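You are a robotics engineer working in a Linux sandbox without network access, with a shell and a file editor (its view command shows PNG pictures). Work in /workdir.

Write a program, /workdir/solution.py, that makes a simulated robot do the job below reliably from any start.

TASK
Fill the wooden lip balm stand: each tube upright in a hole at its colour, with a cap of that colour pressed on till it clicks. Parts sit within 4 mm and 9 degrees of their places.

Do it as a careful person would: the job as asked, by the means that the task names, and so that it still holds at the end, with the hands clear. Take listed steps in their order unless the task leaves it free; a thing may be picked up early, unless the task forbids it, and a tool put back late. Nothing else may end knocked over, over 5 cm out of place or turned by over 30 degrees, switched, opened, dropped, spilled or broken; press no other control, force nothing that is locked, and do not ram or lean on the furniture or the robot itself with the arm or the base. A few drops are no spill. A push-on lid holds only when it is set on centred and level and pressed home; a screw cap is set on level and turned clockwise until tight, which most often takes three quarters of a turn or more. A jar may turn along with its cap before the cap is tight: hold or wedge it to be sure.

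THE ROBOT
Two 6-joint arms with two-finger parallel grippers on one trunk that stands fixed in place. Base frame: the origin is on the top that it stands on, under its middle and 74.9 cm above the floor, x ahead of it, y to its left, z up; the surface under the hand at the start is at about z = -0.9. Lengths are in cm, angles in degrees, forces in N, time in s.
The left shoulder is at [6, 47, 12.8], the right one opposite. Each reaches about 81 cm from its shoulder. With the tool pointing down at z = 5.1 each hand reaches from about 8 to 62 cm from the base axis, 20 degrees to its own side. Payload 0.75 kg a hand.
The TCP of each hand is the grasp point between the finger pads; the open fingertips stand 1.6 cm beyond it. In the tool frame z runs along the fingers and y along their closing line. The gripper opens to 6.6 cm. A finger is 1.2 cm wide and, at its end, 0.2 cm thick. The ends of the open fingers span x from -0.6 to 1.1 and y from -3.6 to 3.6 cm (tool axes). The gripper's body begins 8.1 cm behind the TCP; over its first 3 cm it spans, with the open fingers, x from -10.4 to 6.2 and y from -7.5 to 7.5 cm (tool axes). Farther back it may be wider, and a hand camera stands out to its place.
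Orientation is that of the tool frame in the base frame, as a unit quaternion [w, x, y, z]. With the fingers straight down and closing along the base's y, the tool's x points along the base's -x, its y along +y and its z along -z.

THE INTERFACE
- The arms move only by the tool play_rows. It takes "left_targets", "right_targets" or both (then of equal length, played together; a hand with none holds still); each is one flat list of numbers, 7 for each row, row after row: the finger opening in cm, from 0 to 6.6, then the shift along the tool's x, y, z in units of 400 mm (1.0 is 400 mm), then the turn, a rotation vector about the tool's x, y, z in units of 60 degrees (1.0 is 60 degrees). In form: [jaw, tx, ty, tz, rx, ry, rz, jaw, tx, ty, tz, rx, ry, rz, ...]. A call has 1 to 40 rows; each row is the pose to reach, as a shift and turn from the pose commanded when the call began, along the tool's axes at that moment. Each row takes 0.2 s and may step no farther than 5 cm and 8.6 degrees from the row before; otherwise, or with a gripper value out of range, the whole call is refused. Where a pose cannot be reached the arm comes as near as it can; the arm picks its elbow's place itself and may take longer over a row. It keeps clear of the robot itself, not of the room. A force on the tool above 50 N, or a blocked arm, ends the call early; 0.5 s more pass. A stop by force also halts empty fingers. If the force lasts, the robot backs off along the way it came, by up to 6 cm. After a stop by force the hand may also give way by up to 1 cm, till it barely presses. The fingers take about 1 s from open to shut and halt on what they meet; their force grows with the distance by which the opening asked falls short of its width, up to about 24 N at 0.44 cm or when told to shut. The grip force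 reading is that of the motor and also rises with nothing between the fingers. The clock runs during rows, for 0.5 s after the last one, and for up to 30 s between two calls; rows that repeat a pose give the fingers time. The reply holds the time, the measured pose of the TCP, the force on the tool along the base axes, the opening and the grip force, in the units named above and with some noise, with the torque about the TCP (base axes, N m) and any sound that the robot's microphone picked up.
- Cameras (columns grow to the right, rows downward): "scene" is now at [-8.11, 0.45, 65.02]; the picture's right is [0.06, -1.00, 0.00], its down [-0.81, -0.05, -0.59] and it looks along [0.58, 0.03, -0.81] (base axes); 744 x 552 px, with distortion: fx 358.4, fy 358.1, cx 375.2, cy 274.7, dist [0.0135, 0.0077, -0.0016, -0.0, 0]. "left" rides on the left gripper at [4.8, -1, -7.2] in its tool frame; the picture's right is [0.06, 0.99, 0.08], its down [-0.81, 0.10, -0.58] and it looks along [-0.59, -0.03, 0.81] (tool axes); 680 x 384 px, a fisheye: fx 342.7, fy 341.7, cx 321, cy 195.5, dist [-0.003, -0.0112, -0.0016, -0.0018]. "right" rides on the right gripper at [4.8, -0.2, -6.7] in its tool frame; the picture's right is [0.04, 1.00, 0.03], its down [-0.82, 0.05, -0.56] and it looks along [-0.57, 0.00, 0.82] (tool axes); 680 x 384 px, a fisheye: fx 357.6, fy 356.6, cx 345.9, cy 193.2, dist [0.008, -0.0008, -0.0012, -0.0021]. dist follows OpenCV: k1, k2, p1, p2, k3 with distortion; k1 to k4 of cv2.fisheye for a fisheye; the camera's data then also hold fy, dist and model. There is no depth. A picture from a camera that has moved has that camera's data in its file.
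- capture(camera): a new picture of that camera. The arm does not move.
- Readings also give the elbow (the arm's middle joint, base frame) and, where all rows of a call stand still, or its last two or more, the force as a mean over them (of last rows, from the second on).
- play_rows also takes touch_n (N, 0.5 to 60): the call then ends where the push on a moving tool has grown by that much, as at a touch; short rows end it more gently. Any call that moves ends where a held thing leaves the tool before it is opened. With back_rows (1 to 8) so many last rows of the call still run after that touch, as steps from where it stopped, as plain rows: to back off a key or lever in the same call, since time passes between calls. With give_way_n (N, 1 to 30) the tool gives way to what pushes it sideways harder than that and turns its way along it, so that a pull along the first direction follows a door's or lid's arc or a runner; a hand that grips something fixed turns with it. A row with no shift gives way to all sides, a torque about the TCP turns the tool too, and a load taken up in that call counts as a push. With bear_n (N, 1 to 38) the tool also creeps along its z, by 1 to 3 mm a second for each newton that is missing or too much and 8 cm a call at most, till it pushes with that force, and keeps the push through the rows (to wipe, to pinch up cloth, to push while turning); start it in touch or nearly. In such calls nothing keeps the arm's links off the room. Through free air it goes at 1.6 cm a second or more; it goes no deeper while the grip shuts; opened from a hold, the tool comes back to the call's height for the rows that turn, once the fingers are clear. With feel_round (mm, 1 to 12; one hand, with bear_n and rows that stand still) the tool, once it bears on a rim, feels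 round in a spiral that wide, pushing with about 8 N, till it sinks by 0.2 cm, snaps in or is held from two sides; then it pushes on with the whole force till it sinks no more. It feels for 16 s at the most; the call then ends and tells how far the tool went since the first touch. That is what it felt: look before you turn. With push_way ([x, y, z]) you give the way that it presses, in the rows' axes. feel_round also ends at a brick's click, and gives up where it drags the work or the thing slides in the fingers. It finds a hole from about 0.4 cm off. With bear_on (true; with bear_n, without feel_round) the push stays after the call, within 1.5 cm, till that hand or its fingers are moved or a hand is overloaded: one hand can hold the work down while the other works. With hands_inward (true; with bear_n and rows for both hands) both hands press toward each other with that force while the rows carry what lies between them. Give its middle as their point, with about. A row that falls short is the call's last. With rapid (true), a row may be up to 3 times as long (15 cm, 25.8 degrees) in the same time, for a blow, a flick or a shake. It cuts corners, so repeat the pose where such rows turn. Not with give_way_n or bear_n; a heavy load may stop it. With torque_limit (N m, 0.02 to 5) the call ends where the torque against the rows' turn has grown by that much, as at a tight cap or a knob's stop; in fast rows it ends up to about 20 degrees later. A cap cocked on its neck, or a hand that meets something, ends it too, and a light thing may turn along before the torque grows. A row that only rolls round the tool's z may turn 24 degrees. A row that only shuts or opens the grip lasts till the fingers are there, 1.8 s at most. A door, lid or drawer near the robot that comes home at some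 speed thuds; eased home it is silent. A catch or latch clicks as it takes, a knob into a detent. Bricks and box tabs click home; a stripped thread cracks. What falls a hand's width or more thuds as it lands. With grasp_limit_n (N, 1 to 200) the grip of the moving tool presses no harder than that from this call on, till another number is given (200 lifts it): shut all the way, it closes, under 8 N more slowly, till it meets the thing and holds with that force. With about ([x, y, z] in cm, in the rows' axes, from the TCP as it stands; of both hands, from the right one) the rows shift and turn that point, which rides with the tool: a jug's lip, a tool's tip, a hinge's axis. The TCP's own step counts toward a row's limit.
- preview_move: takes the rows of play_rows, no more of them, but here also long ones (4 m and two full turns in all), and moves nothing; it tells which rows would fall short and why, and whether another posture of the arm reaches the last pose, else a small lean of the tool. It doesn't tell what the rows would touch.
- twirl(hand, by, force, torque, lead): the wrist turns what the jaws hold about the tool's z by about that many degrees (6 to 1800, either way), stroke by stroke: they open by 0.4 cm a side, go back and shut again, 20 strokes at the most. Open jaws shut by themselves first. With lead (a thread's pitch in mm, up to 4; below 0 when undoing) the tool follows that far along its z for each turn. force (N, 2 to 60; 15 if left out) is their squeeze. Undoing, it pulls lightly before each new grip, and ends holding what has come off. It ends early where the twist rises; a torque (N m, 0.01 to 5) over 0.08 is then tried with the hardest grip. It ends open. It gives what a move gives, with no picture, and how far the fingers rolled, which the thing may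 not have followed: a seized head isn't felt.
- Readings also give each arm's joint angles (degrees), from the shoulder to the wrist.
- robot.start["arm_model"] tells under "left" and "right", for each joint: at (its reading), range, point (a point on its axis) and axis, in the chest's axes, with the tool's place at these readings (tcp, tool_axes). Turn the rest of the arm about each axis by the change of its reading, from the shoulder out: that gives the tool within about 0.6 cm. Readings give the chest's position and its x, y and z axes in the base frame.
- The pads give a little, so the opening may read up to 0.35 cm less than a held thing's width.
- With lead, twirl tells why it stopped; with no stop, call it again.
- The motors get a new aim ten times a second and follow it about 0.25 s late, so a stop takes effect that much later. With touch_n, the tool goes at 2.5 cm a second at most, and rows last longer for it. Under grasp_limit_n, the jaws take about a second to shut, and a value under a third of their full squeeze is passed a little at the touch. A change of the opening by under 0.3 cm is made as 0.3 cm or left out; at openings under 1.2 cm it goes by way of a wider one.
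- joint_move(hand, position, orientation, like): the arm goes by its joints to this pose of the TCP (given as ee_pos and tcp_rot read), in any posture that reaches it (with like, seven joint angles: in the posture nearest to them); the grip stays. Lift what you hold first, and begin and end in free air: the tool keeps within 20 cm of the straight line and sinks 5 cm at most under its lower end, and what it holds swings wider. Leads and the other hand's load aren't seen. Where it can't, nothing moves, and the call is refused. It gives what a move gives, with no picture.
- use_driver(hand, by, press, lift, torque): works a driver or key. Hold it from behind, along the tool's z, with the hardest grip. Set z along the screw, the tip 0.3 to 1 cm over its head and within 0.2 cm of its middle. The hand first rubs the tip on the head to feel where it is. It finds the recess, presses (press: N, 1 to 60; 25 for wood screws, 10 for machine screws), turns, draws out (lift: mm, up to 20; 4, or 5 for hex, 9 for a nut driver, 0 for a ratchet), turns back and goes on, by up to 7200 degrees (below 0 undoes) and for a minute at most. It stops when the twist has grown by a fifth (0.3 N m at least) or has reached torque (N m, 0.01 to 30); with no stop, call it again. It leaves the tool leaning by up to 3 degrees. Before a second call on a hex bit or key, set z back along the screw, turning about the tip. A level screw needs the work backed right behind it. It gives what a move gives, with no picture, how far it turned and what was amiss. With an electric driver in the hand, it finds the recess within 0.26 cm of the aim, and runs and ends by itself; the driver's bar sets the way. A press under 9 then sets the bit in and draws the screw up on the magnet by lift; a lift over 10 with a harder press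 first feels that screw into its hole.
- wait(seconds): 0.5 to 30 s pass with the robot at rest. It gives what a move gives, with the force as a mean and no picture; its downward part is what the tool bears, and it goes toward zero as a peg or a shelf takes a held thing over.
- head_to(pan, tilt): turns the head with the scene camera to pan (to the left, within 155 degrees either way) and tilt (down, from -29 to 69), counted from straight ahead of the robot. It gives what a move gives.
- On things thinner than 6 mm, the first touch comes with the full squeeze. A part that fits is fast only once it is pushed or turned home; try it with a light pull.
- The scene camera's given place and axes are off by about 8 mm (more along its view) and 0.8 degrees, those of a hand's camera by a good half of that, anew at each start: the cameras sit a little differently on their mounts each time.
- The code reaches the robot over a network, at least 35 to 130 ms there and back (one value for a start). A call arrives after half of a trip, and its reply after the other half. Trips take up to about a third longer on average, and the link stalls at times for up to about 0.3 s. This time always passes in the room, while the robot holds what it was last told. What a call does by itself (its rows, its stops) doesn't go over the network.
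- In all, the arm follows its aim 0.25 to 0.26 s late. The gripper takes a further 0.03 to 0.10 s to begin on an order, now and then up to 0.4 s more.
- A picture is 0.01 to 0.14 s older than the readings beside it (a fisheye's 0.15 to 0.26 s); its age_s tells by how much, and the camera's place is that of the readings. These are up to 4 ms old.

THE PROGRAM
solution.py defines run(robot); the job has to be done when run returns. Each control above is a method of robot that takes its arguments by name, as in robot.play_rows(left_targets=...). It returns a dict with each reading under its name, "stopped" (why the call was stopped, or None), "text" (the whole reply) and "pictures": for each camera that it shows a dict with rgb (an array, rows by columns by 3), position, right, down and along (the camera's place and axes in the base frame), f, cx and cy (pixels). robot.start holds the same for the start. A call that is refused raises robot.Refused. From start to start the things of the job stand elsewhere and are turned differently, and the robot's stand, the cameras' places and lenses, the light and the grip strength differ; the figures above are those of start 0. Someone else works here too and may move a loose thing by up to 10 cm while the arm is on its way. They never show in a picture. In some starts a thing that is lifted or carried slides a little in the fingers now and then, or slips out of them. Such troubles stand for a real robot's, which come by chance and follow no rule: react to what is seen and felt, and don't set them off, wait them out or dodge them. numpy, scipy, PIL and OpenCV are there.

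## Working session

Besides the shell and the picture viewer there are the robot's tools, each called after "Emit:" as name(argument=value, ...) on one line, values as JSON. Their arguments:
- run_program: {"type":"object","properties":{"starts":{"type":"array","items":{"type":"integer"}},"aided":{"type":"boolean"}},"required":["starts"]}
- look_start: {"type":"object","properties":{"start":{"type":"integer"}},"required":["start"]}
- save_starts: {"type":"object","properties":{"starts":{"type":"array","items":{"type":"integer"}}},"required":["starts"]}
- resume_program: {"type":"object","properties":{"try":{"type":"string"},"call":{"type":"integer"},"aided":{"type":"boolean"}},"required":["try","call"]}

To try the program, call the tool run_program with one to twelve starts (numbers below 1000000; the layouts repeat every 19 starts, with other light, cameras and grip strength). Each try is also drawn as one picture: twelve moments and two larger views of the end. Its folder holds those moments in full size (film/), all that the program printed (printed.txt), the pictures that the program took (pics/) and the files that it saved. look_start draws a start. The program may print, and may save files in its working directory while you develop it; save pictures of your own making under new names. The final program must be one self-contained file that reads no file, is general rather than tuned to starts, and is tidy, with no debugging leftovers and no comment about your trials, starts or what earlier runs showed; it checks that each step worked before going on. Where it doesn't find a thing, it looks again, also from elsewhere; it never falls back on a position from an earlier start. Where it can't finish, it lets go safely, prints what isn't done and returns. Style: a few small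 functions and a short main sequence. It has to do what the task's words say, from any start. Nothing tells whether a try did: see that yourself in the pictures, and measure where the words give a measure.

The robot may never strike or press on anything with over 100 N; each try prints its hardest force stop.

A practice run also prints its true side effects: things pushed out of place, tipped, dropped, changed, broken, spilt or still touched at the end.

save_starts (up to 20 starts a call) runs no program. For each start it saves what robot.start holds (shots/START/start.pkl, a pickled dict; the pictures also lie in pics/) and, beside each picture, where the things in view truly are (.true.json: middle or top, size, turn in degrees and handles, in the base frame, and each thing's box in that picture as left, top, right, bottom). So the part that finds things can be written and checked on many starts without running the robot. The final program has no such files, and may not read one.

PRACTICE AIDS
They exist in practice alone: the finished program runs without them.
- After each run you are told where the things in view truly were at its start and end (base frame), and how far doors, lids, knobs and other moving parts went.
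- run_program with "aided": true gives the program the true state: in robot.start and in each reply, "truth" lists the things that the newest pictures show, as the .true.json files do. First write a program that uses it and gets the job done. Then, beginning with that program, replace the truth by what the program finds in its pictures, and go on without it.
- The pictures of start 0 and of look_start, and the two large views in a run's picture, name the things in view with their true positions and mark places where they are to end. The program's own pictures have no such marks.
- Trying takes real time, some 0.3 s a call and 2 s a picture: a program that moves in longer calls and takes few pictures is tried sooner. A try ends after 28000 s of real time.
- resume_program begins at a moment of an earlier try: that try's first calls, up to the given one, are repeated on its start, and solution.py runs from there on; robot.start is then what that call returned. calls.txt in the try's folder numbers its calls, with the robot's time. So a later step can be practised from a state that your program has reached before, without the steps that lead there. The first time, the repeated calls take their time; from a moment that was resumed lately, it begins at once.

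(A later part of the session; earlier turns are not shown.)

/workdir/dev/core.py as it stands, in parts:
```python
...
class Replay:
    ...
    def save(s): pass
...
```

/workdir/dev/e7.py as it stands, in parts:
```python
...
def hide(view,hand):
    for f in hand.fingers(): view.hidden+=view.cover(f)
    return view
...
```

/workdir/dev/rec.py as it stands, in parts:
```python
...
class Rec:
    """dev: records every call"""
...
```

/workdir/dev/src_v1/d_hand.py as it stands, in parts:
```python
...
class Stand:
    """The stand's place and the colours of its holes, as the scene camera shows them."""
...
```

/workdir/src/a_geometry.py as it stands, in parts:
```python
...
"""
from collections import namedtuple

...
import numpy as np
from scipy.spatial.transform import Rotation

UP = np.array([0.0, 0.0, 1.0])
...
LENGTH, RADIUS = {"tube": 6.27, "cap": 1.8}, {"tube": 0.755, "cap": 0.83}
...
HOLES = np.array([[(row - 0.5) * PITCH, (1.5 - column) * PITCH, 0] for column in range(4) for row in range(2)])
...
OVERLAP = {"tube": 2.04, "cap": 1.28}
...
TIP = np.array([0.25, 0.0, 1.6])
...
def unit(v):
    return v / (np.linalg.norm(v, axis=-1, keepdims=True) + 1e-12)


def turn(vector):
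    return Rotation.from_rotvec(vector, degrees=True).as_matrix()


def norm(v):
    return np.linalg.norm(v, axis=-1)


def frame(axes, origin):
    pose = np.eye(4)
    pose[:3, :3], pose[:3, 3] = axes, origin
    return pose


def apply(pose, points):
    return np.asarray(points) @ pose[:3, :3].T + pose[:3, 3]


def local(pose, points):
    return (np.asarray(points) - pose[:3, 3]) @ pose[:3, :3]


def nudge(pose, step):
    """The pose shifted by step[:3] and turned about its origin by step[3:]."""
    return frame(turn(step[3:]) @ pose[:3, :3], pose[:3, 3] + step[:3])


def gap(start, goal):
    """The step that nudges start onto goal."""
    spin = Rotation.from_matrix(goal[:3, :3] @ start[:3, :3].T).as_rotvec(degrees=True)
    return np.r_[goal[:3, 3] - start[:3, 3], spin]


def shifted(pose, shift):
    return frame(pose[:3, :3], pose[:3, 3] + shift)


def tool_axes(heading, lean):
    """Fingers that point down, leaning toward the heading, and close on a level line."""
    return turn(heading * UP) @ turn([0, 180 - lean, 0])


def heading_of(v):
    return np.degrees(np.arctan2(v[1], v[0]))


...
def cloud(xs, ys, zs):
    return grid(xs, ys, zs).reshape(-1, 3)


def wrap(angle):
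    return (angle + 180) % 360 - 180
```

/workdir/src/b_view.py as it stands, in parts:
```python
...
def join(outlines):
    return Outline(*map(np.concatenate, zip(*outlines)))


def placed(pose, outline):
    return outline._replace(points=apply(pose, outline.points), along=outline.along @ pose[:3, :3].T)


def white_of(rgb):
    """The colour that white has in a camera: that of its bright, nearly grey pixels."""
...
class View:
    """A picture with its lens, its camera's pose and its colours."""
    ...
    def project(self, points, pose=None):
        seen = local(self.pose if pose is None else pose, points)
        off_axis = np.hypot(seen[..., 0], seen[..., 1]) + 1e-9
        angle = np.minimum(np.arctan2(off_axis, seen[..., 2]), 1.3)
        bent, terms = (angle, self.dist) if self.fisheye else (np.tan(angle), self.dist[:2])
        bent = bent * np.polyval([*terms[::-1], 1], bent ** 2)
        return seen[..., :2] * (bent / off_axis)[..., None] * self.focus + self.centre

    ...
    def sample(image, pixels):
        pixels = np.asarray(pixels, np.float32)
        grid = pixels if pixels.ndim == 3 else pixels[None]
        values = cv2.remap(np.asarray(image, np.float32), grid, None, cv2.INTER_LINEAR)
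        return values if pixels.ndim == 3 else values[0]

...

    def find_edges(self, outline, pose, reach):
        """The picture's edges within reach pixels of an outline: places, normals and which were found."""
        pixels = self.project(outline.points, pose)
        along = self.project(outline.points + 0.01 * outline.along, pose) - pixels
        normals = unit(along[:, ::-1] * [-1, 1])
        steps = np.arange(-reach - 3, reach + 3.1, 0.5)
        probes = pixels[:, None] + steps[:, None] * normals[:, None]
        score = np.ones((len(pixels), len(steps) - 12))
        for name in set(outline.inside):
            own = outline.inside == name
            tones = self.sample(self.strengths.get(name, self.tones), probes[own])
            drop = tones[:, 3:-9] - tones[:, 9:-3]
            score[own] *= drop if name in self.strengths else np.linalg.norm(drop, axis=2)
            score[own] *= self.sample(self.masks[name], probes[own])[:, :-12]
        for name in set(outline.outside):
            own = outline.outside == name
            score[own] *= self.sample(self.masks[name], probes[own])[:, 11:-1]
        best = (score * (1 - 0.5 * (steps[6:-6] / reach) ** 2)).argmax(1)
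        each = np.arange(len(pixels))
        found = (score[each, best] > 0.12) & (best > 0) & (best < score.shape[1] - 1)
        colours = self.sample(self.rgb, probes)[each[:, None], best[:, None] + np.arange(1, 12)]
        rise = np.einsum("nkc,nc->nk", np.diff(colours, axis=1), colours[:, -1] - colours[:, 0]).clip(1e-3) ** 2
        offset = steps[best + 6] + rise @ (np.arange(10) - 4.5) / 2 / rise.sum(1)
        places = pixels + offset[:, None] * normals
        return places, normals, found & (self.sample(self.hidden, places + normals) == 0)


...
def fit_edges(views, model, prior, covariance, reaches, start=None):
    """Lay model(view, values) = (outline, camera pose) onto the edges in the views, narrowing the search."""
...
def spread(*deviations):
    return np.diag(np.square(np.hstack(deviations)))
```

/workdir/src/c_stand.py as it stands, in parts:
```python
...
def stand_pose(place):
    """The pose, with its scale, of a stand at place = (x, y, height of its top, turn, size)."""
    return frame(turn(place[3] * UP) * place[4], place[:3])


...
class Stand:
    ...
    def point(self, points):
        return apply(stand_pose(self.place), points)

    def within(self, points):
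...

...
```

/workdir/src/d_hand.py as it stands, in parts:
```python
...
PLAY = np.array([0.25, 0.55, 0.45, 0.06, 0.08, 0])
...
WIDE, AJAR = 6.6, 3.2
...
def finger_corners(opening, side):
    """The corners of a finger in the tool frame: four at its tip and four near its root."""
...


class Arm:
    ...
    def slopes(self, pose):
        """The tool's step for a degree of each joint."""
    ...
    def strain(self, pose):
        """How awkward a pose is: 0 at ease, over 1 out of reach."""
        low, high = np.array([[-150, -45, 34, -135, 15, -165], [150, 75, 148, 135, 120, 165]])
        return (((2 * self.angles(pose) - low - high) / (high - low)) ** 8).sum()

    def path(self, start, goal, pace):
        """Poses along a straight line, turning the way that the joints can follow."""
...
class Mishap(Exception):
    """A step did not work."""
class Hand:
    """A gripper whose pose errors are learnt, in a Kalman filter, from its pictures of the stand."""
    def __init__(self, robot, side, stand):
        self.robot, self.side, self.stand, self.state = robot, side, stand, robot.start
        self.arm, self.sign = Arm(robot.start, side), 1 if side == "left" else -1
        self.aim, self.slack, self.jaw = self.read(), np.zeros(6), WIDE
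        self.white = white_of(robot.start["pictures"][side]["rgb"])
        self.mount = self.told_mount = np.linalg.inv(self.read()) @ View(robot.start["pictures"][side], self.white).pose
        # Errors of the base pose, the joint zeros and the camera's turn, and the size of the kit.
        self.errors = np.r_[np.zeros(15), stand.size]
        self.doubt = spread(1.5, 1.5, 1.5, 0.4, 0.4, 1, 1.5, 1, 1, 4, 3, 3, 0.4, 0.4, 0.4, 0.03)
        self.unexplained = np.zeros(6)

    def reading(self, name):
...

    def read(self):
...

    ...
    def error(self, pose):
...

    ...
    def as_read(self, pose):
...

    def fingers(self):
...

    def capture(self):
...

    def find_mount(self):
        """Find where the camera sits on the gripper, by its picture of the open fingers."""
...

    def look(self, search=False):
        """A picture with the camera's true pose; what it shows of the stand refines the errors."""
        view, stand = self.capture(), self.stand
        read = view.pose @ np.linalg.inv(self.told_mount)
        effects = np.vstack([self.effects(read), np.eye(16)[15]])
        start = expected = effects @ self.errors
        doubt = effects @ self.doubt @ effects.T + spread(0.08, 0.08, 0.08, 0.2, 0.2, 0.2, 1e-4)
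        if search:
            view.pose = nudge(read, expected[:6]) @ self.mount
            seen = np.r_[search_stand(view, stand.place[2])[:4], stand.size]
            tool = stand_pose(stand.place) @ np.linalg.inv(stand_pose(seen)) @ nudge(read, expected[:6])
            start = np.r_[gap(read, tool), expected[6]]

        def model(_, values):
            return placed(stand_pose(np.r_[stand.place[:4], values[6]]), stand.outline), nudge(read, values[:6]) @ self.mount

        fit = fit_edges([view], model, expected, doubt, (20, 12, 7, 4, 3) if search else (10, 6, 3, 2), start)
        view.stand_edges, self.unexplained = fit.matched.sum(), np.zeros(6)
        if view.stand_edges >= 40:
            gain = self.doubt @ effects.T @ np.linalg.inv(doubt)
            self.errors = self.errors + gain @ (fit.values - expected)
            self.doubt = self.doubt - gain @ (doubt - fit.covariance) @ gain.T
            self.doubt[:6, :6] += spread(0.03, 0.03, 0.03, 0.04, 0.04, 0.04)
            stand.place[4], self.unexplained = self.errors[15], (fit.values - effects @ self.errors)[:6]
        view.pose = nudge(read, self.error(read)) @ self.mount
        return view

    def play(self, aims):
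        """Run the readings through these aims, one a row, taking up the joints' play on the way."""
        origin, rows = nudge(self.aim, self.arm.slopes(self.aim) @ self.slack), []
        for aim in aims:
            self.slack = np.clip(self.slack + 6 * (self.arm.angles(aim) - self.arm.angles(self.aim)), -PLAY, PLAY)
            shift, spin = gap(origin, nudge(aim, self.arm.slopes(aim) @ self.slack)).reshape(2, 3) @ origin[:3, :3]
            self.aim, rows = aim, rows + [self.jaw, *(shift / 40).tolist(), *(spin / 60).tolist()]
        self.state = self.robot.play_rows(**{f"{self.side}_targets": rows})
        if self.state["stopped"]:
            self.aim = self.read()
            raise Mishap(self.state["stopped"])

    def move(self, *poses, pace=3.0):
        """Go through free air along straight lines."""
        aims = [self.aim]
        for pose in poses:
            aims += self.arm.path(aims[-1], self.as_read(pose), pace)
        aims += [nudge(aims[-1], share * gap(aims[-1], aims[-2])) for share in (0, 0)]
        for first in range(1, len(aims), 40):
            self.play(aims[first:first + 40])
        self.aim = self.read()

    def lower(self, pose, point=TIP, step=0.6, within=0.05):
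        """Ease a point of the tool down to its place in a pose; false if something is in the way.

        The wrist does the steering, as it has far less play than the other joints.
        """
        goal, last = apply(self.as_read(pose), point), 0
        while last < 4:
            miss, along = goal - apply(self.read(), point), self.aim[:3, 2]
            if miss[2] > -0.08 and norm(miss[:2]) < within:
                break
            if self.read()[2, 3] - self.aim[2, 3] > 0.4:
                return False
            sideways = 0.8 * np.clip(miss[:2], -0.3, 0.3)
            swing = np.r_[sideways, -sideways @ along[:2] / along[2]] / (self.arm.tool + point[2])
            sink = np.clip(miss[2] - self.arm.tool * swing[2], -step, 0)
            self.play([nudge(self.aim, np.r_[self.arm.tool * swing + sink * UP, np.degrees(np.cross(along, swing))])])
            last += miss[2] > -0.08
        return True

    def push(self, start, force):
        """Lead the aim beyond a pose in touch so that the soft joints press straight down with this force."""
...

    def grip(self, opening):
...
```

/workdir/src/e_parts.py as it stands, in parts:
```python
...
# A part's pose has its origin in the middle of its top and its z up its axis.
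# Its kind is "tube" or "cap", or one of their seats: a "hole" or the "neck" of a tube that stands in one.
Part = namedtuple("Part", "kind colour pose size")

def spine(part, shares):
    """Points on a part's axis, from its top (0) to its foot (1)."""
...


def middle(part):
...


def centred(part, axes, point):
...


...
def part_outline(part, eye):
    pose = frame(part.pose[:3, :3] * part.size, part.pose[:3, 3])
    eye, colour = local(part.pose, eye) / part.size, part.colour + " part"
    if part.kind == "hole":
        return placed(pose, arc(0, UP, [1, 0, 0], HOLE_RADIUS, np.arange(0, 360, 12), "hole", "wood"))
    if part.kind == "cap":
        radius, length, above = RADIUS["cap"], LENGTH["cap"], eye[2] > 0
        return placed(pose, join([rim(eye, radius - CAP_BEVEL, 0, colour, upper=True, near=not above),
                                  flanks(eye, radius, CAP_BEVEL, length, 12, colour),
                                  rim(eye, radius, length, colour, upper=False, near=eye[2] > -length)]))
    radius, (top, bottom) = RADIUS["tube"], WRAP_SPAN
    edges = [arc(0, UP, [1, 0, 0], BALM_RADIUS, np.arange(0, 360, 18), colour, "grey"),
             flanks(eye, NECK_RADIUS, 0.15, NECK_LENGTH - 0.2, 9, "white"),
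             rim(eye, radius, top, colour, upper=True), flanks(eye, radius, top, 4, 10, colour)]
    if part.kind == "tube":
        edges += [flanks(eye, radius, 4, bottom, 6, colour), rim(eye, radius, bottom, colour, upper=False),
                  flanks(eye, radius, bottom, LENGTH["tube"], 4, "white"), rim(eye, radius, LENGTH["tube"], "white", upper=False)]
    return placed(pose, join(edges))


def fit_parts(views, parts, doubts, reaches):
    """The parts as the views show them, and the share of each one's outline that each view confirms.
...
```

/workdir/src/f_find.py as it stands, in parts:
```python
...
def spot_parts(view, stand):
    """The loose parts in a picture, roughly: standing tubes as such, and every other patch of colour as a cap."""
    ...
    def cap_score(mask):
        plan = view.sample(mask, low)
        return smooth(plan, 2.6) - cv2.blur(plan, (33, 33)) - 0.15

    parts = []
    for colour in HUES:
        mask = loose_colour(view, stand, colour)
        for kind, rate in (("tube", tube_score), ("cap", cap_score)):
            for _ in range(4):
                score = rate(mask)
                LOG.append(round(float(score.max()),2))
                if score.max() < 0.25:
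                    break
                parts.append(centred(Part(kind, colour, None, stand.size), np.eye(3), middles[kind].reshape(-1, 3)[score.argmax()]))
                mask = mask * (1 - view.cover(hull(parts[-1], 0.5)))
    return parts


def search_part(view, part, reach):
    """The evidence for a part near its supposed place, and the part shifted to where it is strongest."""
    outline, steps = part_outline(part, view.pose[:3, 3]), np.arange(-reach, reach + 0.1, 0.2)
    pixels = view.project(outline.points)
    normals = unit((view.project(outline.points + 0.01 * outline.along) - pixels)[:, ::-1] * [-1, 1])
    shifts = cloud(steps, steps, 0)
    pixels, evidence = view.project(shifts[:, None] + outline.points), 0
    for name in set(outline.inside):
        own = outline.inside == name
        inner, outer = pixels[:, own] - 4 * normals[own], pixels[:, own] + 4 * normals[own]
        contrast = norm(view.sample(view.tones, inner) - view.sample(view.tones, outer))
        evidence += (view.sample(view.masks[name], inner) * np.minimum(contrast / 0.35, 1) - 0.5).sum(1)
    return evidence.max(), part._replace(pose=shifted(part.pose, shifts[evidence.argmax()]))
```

```bash
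cd /workdir && python3 - <<'E'
s=open('src/f_find.py').read()
s=s.replace("                LOG.append(round(float(score.max()),2))\n","").replace("(33, 33)) - 0.15","(33, 33)) - 0.22").replace("score.max() < 0.25","score.max() < 0.17")
s=s[:s.index('def search_part')]+'''def search_part(views, part, shifts):
    """The evidence for a part at the best of these shifts, and the part shifted there."""
    evidence = 0
    for view in views:
        outline = part_outline(part, view.pose[:3, 3])
        pixels, normals = view.project(shifts[:, None] + outline.points), view.normals(outline, view.pose)
        for name in set(outline.inside):
            own = outline.inside == name
            inner, outer = pixels[:, own] - 3 * normals[own], pixels[:, own] + 3 * normals[own]
            contrast = norm(view.sample(view.tones, inner) - view.sample(view.tones, outer))
            votes = view.sample(view.masks[name], inner) * np.minimum(contrast / 0.3, 1) - 0.45
            evidence = evidence + (votes * (view.sample(view.hidden, inner) == 0)).sum(1)
    return evidence.max(), part._replace(pose=shifted(part.pose, shifts[evidence.argmax()]))


def likeliest(views, parts, shifts):
    return [part for _, part in sorted((search_part(views, part, shifts) for part in parts), key=lambda found: -found[0])]


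def recognise(view, rough, stand):
    """The part that a close picture shows near a rough one, in whatever posture; None if there is none."""
    steps = np.arange(-1.6, 1.7, 0.16)
    part = likeliest([view], [rough], cloud(steps, steps, 0))[0]
    (part,), (shown,) = fit_parts([view], [part], [(0.3, 1)], (8, 5, 3))
    TRACE("recognise", part.kind, part.colour, middle(part) - middle(rough), shown)
    return part if shown[0] > 0.3 else None


'''
open('src/f_find.py','w').write(s)

s=open('src/b_view.py').read()
s=s.replace('''    def find_edges(''','''    def hide(self, bodies):
        self.hidden = self.hidden + sum(map(self.cover, bodies))
        return self

    def normals(self, outline, pose):
        along = self.project(outline.points + 0.01 * outline.along, pose) - self.project(outline.points, pose)
        return unit(along[:, ::-1] * [-1, 1])

    def find_edges(''').replace('''        pixels = self.project(outline.points, pose)
        along = self.project(outline.points + 0.01 * outline.along, pose) - pixels
        normals = unit(along[:, ::-1] * [-1, 1])
''','''        pixels, normals = self.project(outline.points, pose), self.normals(outline, pose)
''')
open('src/b_view.py','w').write(s)

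s=open('src/e_parts.py').read()
s=s.replace('''# Its kind is "tube" or "cap", or one of their seats: a "hole" or the "neck" of a tube that stands in one.
Part = namedtuple("Part", "kind colour pose size")''','''# Its kind is "tube", "cap" or "hole"; a sunk tube has its foot hidden in a hole.
Part = namedtuple("Part", "kind colour pose size sunk", defaults=[True])''').replace('''    if part.kind == "tube":
        edges +=''','''    if not part.sunk:
        edges +=''')
open('src/e_parts.py','w').write(s)

s=open('src/d_hand.py').read()
a=s.index('    def play('); b=s.index('    def lower(')
s=s[:a]+'''    def play(self, aims):
        """Run the readings through these aims, one a row, leading each moving joint by its play."""
        origin, rows = nudge(self.aim, self.arm.slopes(self.aim) @ self.slack), []
        angles = [self.arm.angles(aim) for aim in [self.aim] * 3 + aims]
        for self.aim, earlier, now in zip(aims, angles, angles[3:]):
            self.slack = np.clip(6 * (now - earlier), -PLAY, PLAY)
            shift, spin = gap(origin, nudge(self.aim, self.arm.slopes(self.aim) @ self.slack)).reshape(2, 3) @ origin[:3, :3]
            rows += [self.jaw, *(shift / 40).tolist(), *(spin / 60).tolist()]
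        self.state = self.robot.play_rows(**{f"{self.side}_targets": rows})
        self.clicked |= bool(re.search("heard:.*(snap|click)", self.state["text"]))
        if self.state["stopped"]:
            self.aim = self.read()
            raise Mishap(self.state["stopped"])

    def move(self, *poses, pace=3.0):
        """Go through free air along straight lines, and come to rest gently."""
        aims = [self.aim]
        for pose in poses:
            aims += self.arm.path(aims[-1], self.as_read(pose), pace)
        aims[-1:] = [nudge(aims[-1], share * gap(aims[-1], aims[-2])) for share in (0.3, 0, 0, 0, 0)]
        for first in range(1, len(aims), 40):
            self.play(aims[first:first + 40])
        self.aim = self.read()

    def aloft(self, pose):
        return shifted(pose, max(self.stand.place[2] + 12 - pose[2, 3], 0) * UP)

    def travel(self, pose):
        """Rise clear of everything, cross over and come down to a pose."""
        self.move(self.aloft(self.pose()), self.aloft(pose), pose)

'''+s[b:]
s=s.replace("self.aim, self.slack, self.jaw = self.read(), np.zeros(6), WIDE","self.aim, self.slack, self.jaw, self.clicked = self.read(), np.zeros(6), WIDE, False")
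s=s.replace('''        view.pose = nudge(read, self.error(read)) @ self.mount
        return view
''','''        view.pose = nudge(read, self.error(read)) @ self.mount
        return view.hide(self.fingers())
''')
s=s.replace('''        return (((2 * self.angles(pose) - low - high) / (high - low)) ** 8).sum()''','''        shares = (2 * self.angles(pose) - low - high) / (high - low)
        return (0.9 * shares ** 8 + 0.1 * shares ** 2).max()''')
open('src/d_hand.py','w').write(s)
s=open('src/a_geometry.py').read()
s=s.replace('from collections import namedtuple','import re\nfrom collections import namedtuple')
open('src/a_geometry.py','w').write(s)

open('src/g_plan.py','w').write('''# ---------------------------------------------------------------- choosing a grip

GRIP_DEPTH = {"tube": 2.1, "cap": 0.5}
HEADINGS = range(-180, 180, 15)
LEANS = (15, 20, 25, 30, 35, 40)
BODY = np.vstack([cloud(np.linspace(-10.4, 6.2, 12), (-3, -1, 1, 3), (-8.1, -11)), cloud((3.6, 5, 6.2), (-2, 0, 2), -7),
                  cloud((-3, 0, 3), np.linspace(-7.5, 7.5, 11), (-8.1, -11)), cloud((-5, 0, 5), (-4, 0, 4), (-15, -19, -23))])

# The tool's poses in a part's frame, for picking it up and for putting it at its goal.
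Plan = namedtuple("Plan", "cost pick put goal")


def gripper_points(opening):
    corners = np.array([finger_corners(opening, side) for side in (-1, 1)])
    return np.vstack([np.linspace(corners[:, :4], corners[:, 4:], 9).reshape(-1, 3), BODY])


def grip_on(kind, heading, lean):
    axes = tool_axes(heading, lean)
    return frame(axes, -GRIP_DEPTH[kind] * UP - axes @ (TIP - (0.6 if 0 <= lean <= 40 else 0.3) * UP))


def trouble(hand, pose, others):
    """How strained and how cramped the hand is in a pose; infinite if it cannot be there."""
    strain = max(hand.arm.strain(pose), hand.arm.strain(hand.aloft(pose)))
    if strain > 1:
        return np.inf
    points = apply(pose, gripper_points(AJAR))
    room = np.array([hand.stand.distance(points).min(), cdist(points, others).min(initial=9) - RADIUS["cap"]])
    return strain + np.exp(-room / 0.35).sum() if room.min() > 0.1 else np.inf


def choose_plan(hand, part, goals, others, leans):
    """The easiest way to bring a part to one of the goals; None if there is none."""
    def easiest(pose, lean):
        grips = [grip_on(part.kind, heading, lean) for heading in HEADINGS]
        costs = [trouble(hand, pose @ grip, others) for grip in grips]
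        askew = [wrap(heading_of(-(pose @ grip)[:3, 0]) + 60 * hand.sign) for grip in grips]
        costs += np.square(askew) / (120 if pose is not part.pose else 400) ** 2
        return costs.min(), grips[costs.argmin()]

    plans = []
    for lean in leans:
        picking, pick = easiest(part.pose, lean)
        for goal in goals if picking < np.inf else []:
            putting, put = easiest(goal, lean)
            plans.append(Plan(picking + putting + ((abs(lean) - 20) / 60) ** 2, pick, put, goal))
    return min((plan for plan in plans if plan.cost < np.inf), key=lambda plan: plan.cost, default=None)


def watch_pose(watcher, work):
    """A pose from which a hand's camera sees the other hand at work, from the side and clear of it."""
    worker = apply(work, gripper_points(AJAR))
    worker = np.vstack([worker + rise * UP for rise in (0, 3, 6, 9)])
    for distance in (12, 14, 16, 19):
        for heading in (45, 65, 85, 105):
            axes = tool_axes(-heading * watcher.sign, 45)
            pose = frame(axes, np.r_[work[:2, 3] - distance * unit(axes[:2, 2]), watcher.stand.place[2] + 9.5])
            if watcher.arm.strain(pose) < 1 and cdist(apply(pose, gripper_points(WIDE)), worker).min() > 3.5:
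                return pose
    raise Mishap("no room to watch")


''')
s=open('src/a_geometry.py').read()
s=s.replace('from scipy.spatial.transform','from scipy.spatial.distance import cdist\nfrom scipy.spatial.transform')
open('src/a_geometry.py','w').write(s)

open('src/h_job.py','w').write('''# ---------------------------------------------------------------- the job

# Where the left hand looks at the stand from: its place from the stand's middle, its heading and its lean.
STAND_VIEWS = (([-8, 5, 17], 0, 0), ([-6, 6, 9], -45, 20), ([1, 10, 9], -85, 25), ([-2, 22, 13], -80, 15))
PARKED = ([-5, 27, 20], -45, 10)


def station(hand, place, heading, lean):
    return frame(tool_axes(heading * hand.sign, lean), hand.stand.place[:3] + np.multiply(place, [1, hand.sign, 1]))


def park(hand):
    hand.travel(station(hand, *PARKED))


class Bench:
    """The robot with what it knows of its work."""

    def __init__(self, robot):
        self.robot, self.white = robot, white_of(robot.start["pictures"]["scene"]["rgb"])
        self.stand = Stand(View(robot.start["pictures"]["scene"], self.white))
        self.hands = [Hand(robot, side, self.stand) for side in ("left", "right")]
        self.camera_error, self.loose, self.visited = np.zeros(6), [], []

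    def scene(self):
        view = View(self.robot.capture(camera="scene")["pictures"]["scene"], self.white)
        view.pose = nudge(view.pose, self.camera_error)
        return view

    def calibrate(self):
        """Bring both hands and the scene camera into agreement on where the stand is."""
        park(self.hands[0])
        for hand in self.hands[::-1]:
            for index, where in enumerate(STAND_VIEWS):
                hand.move(station(hand, *where))
                if index == 0:
                    TRACE("mount", hand.find_mount())
                TRACE("edges", hand.look(search=index == 0).stand_edges, self.stand.size)
            park(hand)
        view, outline = self.scene(), placed(stand_pose(self.stand.place), self.stand.outline)
        self.camera_error = fit_edges([view], lambda _, step: (outline, nudge(view.pose, step)),
                                      np.zeros(6), spread(1.5, 1, 1.5, 0.6, 0.6, 0.6), (4, 3, 2)).values

    def find(self, kind, colour):
        """The loose part that is most likely of this kind and colour."""
        self.loose = spot_parts(self.scene(), self.stand)
        TRACE("loose", "".join(p.colour[0].upper() if p.kind == "tube" else p.colour[0] for p in self.loose))

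        def rank(part):
            visits = sum(norm(middle(part) - point) < 1.5 for point in self.visited)
            return 1.5 * (part.kind != kind) + visits + norm(middle(part) - self.stand.place[:3]) / 100

        part = min((part for part in self.loose if part.colour == colour), key=rank, default=None)
        if part is None:
            raise Mishap(f"no loose {colour} {kind} in sight")
        self.visited.append(middle(part))
        return part

    def others(self, *spared):
        """Points along the axes of all parts but these."""
        parts = [part for part in self.loose + list(self.stand.parts.values()) if not any(part is one for one in spared)]
        return np.reshape([spine(part, np.linspace(0.08, 0.9, 7) if part.kind == "tube" else np.full(7, 0.35))
                           for part in parts], (-1, 3))


def pick_up(hand, part, plan, view):
    """Grip a part after a second, closer look and lift it. Gives the part in the tool frame."""
    hand.move(shifted(part.pose @ plan.pick, (GRIP_DEPTH[part.kind] + 2) * UP))
    (part,), (shown,) = fit_parts([hand.look(), view], [part], [(0.3, 1)], (12, 7, 4, 3))
    TRACE("close", part.pose[:3, 3], shown)
    if shown[0] < 0.35:
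        raise Mishap("the part is gone")
    if not hand.lower(part.pose @ plan.pick, step=1.2, within=0.1):
        raise Mishap("the fingers are blocked")
    hand.picked_at = hand.pose()
    if abs(hand.grip(0) - 2 * RADIUS[part.kind] * part.size + 0.1) > 0.3:
        raise Mishap("the grip missed")
    held = np.linalg.inv(hand.pose()) @ part.pose
    TRACE("gripped", hand.reading("opening"), held[:3, 3])
    held[1, 3] = 0
    hand.move(shifted(hand.pose(), 2.5 * UP), pace=0.6)
    return part._replace(pose=held, sunk=False)


def sight(hand, watcher, held, seat):
    """Measure the held part, in the tool frame, and its seat with both hands' cameras."""
    views, tool = [hand.look(), watcher.look().hide(hand.fingers())], hand.pose()
    part, steps = held._replace(pose=tool @ held.pose), np.arange(-1.8, 1.9, 0.12)
    doubts = [(0.25, 4), (0.12, 1) if seat.kind == "tube" else (0.05, 0.1)]
    for _ in range(2):
        (seen, target), shown = fit_parts(views, [part, seat], doubts, (10, 6, 4, 3))
        TRACE("sight", spine(seen, 1) - target.pose[:3, 3], local(tool, spine(seen, 1)) - spine(held, 1), np.degrees(seen.pose[:2, 2]), *shown)
        if shown[0].min() > 0.25 and shown[1].max() > 0.35:
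            return seen._replace(pose=np.linalg.inv(tool) @ seen.pose), target
        slid = [centred(part, turn(angle * tool[:3, 1]) @ part.pose[:3, :3], middle(part)) for angle in range(-42, 43, 6)]
        part = likeliest(views, slid, cloud(steps, 0, steps) @ tool[:3, :3].T)[0]
    raise Mishap(f"the {held.kind} or its seat cannot be made out")


def over(seat, held, axes, height):
    """The tool's pose, near these axes, that holds a part upright with its foot at a height over a seat."""
    axes = turn(np.degrees(np.cross(axes @ held.pose[:3, 2], UP))) @ axes
    return frame(axes, seat.pose[:3, 3] + height * UP - axes @ spine(held, 1))


def mate(hand, watcher, held, seat, axes):
    """Line the held part up with its seat and lower it nearly home."""
    hand.travel(over(seat, held, axes, 1.5))
    for _ in range(4):
        held, seat = sight(hand, watcher, held, seat)
        if norm(gap(hand.pose(), over(seat, held, axes, 1.5))[3:]) > 2.5:
            hand.move(over(seat, held, axes, 1.1), pace=0.6)
        hand.lower(over(seat, held, axes, 0.6), spine(held, 1), step=0.6, within=0.1)
        held, seat = sight(hand, watcher, held, seat)
        stages = (0.25, 0.2, 0.035), (-0.5, 0.25, 0.1), (0.15 - OVERLAP[held.kind] * held.size, 0.7, 0.2)
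        if all(hand.lower(over(seat, held, axes, height), spine(held, 1), step, within) for height, step, within in stages):
            return
        TRACE("stalled", apply(hand.pose(), spine(held, 1)) - seat.pose[:3, 3], hand.reading("contact_force"))
        if apply(hand.pose(), spine(held, 1))[2] < seat.pose[2, 3] - 0.7:
            return
        hand.move(over(seat, held, axes, 1.3), pace=0.5)
    raise Mishap(f"the {held.kind} does not go in")


def press(hand, most):
    """Press down harder and harder until the cap clicks, then ease off."""
    start = hand.read()
    for force in range(6, most + 1, 4):
        hand.push(start, force)
        TRACE("press", force, hand.reading("contact_force"), gap(start, hand.read())[:3], hand.clicked)
        if hand.clicked or start[2, 3] - hand.read()[2, 3] > 0.6:
            break
    hand.push(hand.read(), 0)


def let_go(hand):
    hand.grip(AJAR)
    hand.move(shifted(hand.pose(), 4.5 * UP), pace=1.2)


def fit_part(bench, kind, hole):
    """Fetch a tube or a cap, set it in its place and check that it sits there."""
    stand = bench.stand
    seat = stand.parts["tube", hole] if kind == "cap" else Part("hole", "", frame(np.eye(3), stand.point(HOLES[hole])), stand.size)
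    goal = frame(np.eye(3), seat.pose[:3, 3] + (LENGTH[kind] - OVERLAP[kind]) * stand.size * UP)
    rough = bench.find(kind, stand.colours[hole])
    hand, watcher = bench.hands[::1 if stand.within(middle(rough))[1] > 0 else -1]
    plan = choose_plan(hand, rough, [goal], bench.others(rough, seat), LEANS)
    if plan is None:
        raise Mishap("no way")
    TRACE("plan", round(plan.cost, 2), hand.arm.angles(rough.pose @ plan.pick).round(), hand.arm.angles(goal @ plan.put).round())
    hand.jaw, watcher.jaw, hand.clicked = AJAR, WIDE, False
    hand.travel(shifted(rough.pose @ plan.pick, (GRIP_DEPTH[kind] + 5) * UP))
    view = hand.look()
    part = recognise(view, rough, stand)
    if part is None:
        raise Mishap("the part is gone")
    held = pick_up(hand, part, plan, view)
    watcher.travel(watch_pose(watcher, goal @ plan.put))
    mate(hand, watcher, held, seat, plan.put[:3, :3])
    if kind == "cap":
        press(hand, 26)
    let_go(hand)
    (part,), (shown,) = fit_parts([watcher.look()], [part._replace(pose=goal)], [(0.15, 2)], (8, 5, 3))
    TRACE("check", gap(goal, part.pose), shown)
    if shown[0] < 0.45 or (kind == "cap" and not hand.clicked):
        raise Mishap(f"the {kind} does not sit right")
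    stand.parts[kind, hole] = part


def withdraw(hand):
    """Put back what the hand holds, and park it."""
    if hand.jaw == 0 and hand.reading("opening") > 0.8:
        hand.travel(shifted(hand.picked_at, 2 * UP))
        hand.lower(hand.picked_at)
        let_go(hand)
    park(hand)


def run(robot):
    bench = Bench(robot)
    bench.calibrate()
    for kind in ("tube", "cap"):
        for hole in range(8):
            for _ in range(3):
                if (kind, hole) in bench.stand.parts or kind == "cap" and ("tube", hole) not in bench.stand.parts:
                    break
                TRACE("=====", kind, hole)
                try:
                    fit_part(bench, kind, hole)
                except Mishap as mishap:
                    print(f"{kind} {hole + 1}: {mishap}")
                for hand in bench.hands:
                    withdraw(hand)
    print("done", len(bench.stand.parts))
''')
open('dev/wrap.py','w').write('''
_run=run; _R=[None]; _T=[]
def TRACE(*a): _T.append(' '.join(str(x) for x in (len(_R[0].log)-1 if not hasattr(type(_R[0]),'dec') else _R[0].i,)+a))
_print=print
def print(*a): TRACE('!!',*a); _print(*a)
def run(robot):
    robot=_R[0]=Rec(robot)
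    try: _run(robot)
    finally:
        robot.save()
        if not hasattr(type(robot),'dec'): open('trace.txt','w').write('\\n'.join(_T)+'\\n')
''')
E
cat > dev/t12.py <<'E'
exec(open('/workdir/dev/core.py').read())
class R: pass
for s in range(8):
    r=R(); r.start=pickle.load(open(f'/workdir/shots/{s}/start.pkl','rb')); r.capture=lambda camera: r.start
    b=Bench(r); st=b.stand; b.loose=spot_parts(b.scene(),st); out=[]; t=time.time()
    print([round(h.arm.strain(station(h,*w)),2) for h in b.hands for w in STAND_VIEWS+(PARKED,)])
    for kind in ('tube','cap'):
        for hole in range(8):
            seat=st.parts['tube',hole] if kind=='cap' else Part('hole','',frame(np.eye(3),st.point(HOLES[hole])),st.size)
            goal=frame(np.eye(3),seat.pose[:3,3]+(LENGTH[kind]-OVERLAP[kind])*st.size*UP)
            p=min([p for p in b.loose if p.kind==kind and p.colour==st.colours[hole]],key=lambda p:norm(middle(p)-st.place[:3]))
            h,w=b.hands[::1 if kind=='tube' else -1]; pl=choose_plan(h,p,[goal],b.others(p,seat),LEANS)
            if pl:
                try: wp=watch_pose(w,goal@pl.put); ws=f'{norm(wp[:2,3]-(goal@pl.put)[:2,3]):.0f}@{heading_of(wp[:3,2]):.0f}'
                except Mishap: ws='NOWATCH'
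                out.append(f'{pl.cost:.1f} L{np.degrees(np.arccos(-pl.pick[2,2])):.0f} {heading_of(pl.pick[:3,2]):.0f}>{heading_of(pl.put[:3,2]):.0f} {ws}')
            else: out.append('NONE')
            b.loose=[q for q in b.loose if q is not p]; st.parts[kind,hole]=p._replace(pose=goal)
    print(s,round(time.time()-t,1),' | '.join(out))
E
echo 'def TRACE(*a): pass' >> dev/core.py; python3 dev/t12.py | sed 's/np.float64//g'
```

```text
[(0.08), (0.02), (0.01), (0.01), (0.01), (0.05), (0.02), (0.01), (0.01), (0.01)]
0 2.3 0.1 L15 -90>-60 14@45 | 0.1 L15 -75>-75 12@45 | 0.1 L15 -90>-60 14@45 | 0.1 L20 -90>-75 12@45 | 0.1 L25 -90>-75 12@45 | 0.2 L25 -90>-75 12@45 | 0.3 L30 -90>-75 12@45 | 0.4 L30 -105>-75 12@45 | 0.3 L25 90>60 12@-65 | 0.5 L30 105>60 12@-45 | 0.3 L20 90>60 14@-45 | 0.4 L25 90>45 12@-65 | 0.3 L15 75>60 14@-45 | 0.3 L15 75>60 12@-65 | 0.3 L15 15>60 14@-45 | 0.3 L15 90>60 12@-65
[(0.71), (0.02), (0.01), (0.01), (0.01), (0.02), (0.02), (0.01), (0.01), (0.02)]
1 2.3 0.1 L15 -75>-60 14@45 | 0.2 L20 -90>-75 12@45 | 0.1 L20 -90>-75 12@45 | 0.2 L25 -90>-75 12@45 | 0.2 L25 -90>-75 12@45 | 0.4 L30 -90>-75 12@45 | 0.6 L35 -15>-90 12@45 | 1.1 L35 -90>-75 12@45 | 0.3 L20 90>60 14@-45 | 0.4 L25 75>60 12@-65 | 0.3 L15 105>60 14@-45 | 0.4 L15 120>60 12@-65 | 0.3 L15 15>60 14@-45 | 0.3 L15 90>60 12@-65 | 0.3 L15 90>60 12@-65 | 0.3 L15 105>60 12@-65
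[(0.58), (0.02), (0.01), (0.01), (0.01), (0.02), (0.02), (0.01), (0.01), (0.03)]
2 2.3 0.1 L15 -90>-60 14@45 | 0.1 L20 -90>-75 12@45 | 0.1 L20 -90>-75 12@45 | 0.2 L25 -105>-75 12@45 | 0.2 L30 -105>-75 12@45 | 0.3 L30 0>-75 12@45 | 0.5 L35 0>-75 12@45 | 0.7 L35 -105>-75 12@45 | 0.3 L15 90>60 14@-45 | 0.4 L20 60>60 14@-45 | 0.3 L15 90>60 14@-45 | 0.3 L15 90>60 14@-45 | 0.3 L15 15>60 14@-45 | 0.3 L15 90>60 12@-65 | 0.3 L15 90>60 12@-65 | 0.4 L15 105>60 12@-65
[(0.02), (0.02), (0.01), (0.01), (0.02), (0.14), (0.02), (0.01), (0.01), (0.01)]
3 2.2 0.1 L15 -90>-60 12@65 | 0.1 L15 -75>-90 14@45 | 0.1 L15 -90>-75 12@45 | 0.2 L20 -90>-75 12@45 | 0.1 L20 -90>-75 12@45 | 0.2 L25 -75>-75 12@45 | 0.2 L20 -75>-75 12@45 | 0.2 L25 -90>-75 12@45 | 0.5 L30 15>60 12@-45 | 0.6 L35 90>75 12@-45 | 0.4 L25 105>60 12@-85 | 0.5 L25 0>60 12@-65 | 0.3 L15 90>60 14@-45 | 0.3 L20 90>60 12@-65 | 0.3 L15 90>60 14@-45 | 0.5 L15 135>60 14@-45
[(0.28), (0.02), (0.01), (0.01), (0.01), (0.02), (0.02), (0.01), (0.01), (0.03)]
4 2.3 0.1 L15 -90>-60 14@45 | 0.1 L20 -90>-75 12@45 | 0.1 L20 -90>-75 12@45 | 0.1 L25 -90>-75 12@45 | 0.2 L25 -90>-75 12@45 | 0.3 L30 -90>-75 12@45 | 0.4 L30 -90>-75 12@45 | 0.7 L35 -105>-75 12@45 | 0.3 L20 105>60 14@-45 | 0.4 L20 90>60 12@-65 | 0.3 L15 90>60 14@-45 | 0.3 L15 90>60 14@-45 | 0.4 L15 120>60 14@-45 | 0.3 L15 90>60 14@-45 | 0.3 L15 75>60 12@-65 | 0.3 L15 120>60 12@-65
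[(0.04), (0.02), (0.01), (0.01), (0.02), (0.05), (0.02), (0.01), (0.01), (0.02)]
5 2.3 0.1 L15 -90>-60 14@45 | 0.1 L15 -90>-90 14@45 | 0.1 L15 -90>-75 12@45 | 0.1 L20 -90>-90 14@45 | 0.1 L20 -90>-75 12@45 | 0.2 L25 -75>-75 12@45 | 0.2 L25 -90>-75 12@45 | 0.3 L30 -90>-90 12@45 | 0.4 L30 15>60 12@-45 | 0.8 L30 0>60 12@-45 | 0.4 L20 120>60 14@-45 | 0.4 L20 105>60 12@-65 | 0.3 L15 90>60 14@-45 | 0.3 L15 0>60 14@-45 | 0.3 L15 90>60 14@-45 | 0.5 L15 165>60 14@-45
[(0.08), (0.03), (0.01), (0.01), (0.02), (0.02), (0.03), (0.02), (0.01), (0.04)]
6 2.3 0.1 L15 -120>-60 14@45 | 0.2 L15 -135>-75 12@45 | 0.1 L15 -90>-60 14@45 | 0.1 L20 -105>-75 12@45 | 0.1 L20 -90>-60 12@45 | 0.2 L25 -105>-75 12@45 | 0.2 L30 -105>-75 12@45 | 0.3 L30 -90>-75 12@45 | 0.3 L20 15>60 14@-45 | 0.5 L25 120>60 12@-85 | 0.3 L15 90>60 14@-45 | 0.3 L15 90>60 14@-45 | 0.3 L15 105>60 14@-45 | 0.3 L15 90>60 14@-45 | 0.3 L15 90>60 12@-65 | 0.3 L15 90>60 12@-65
[(0.37), (0.02), (0.01), (0.01), (0.01), (0.03), (0.02), (0.01), (0.01), (0.02)]
7 2.1 0.1 L15 -75>-60 14@45 | 0.1 L20 -90>-75 12@45 | 0.1 L20 -90>-60 12@45 | 0.2 L25 -90>-75 12@45 | 0.2 L25 -90>-75 12@45 | 0.2 L30 -75>-75 12@45 | 0.4 L35 0>-75 12@45 | 0.7 L35 -75>-75 12@45 | 0.3 L25 90>60 12@-85 | 0.5 L30 105>60 12@-45 | 0.3 L15 75>60 14@-45 | 0.3 L20 75>60 12@-65 | 0.3 L15 90>60 14@-45 | 0.3 L15 75>60 12@-65 | 0.3 L15 90>60 12@-65 | 0.3 L15 90>60 12@-65
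```

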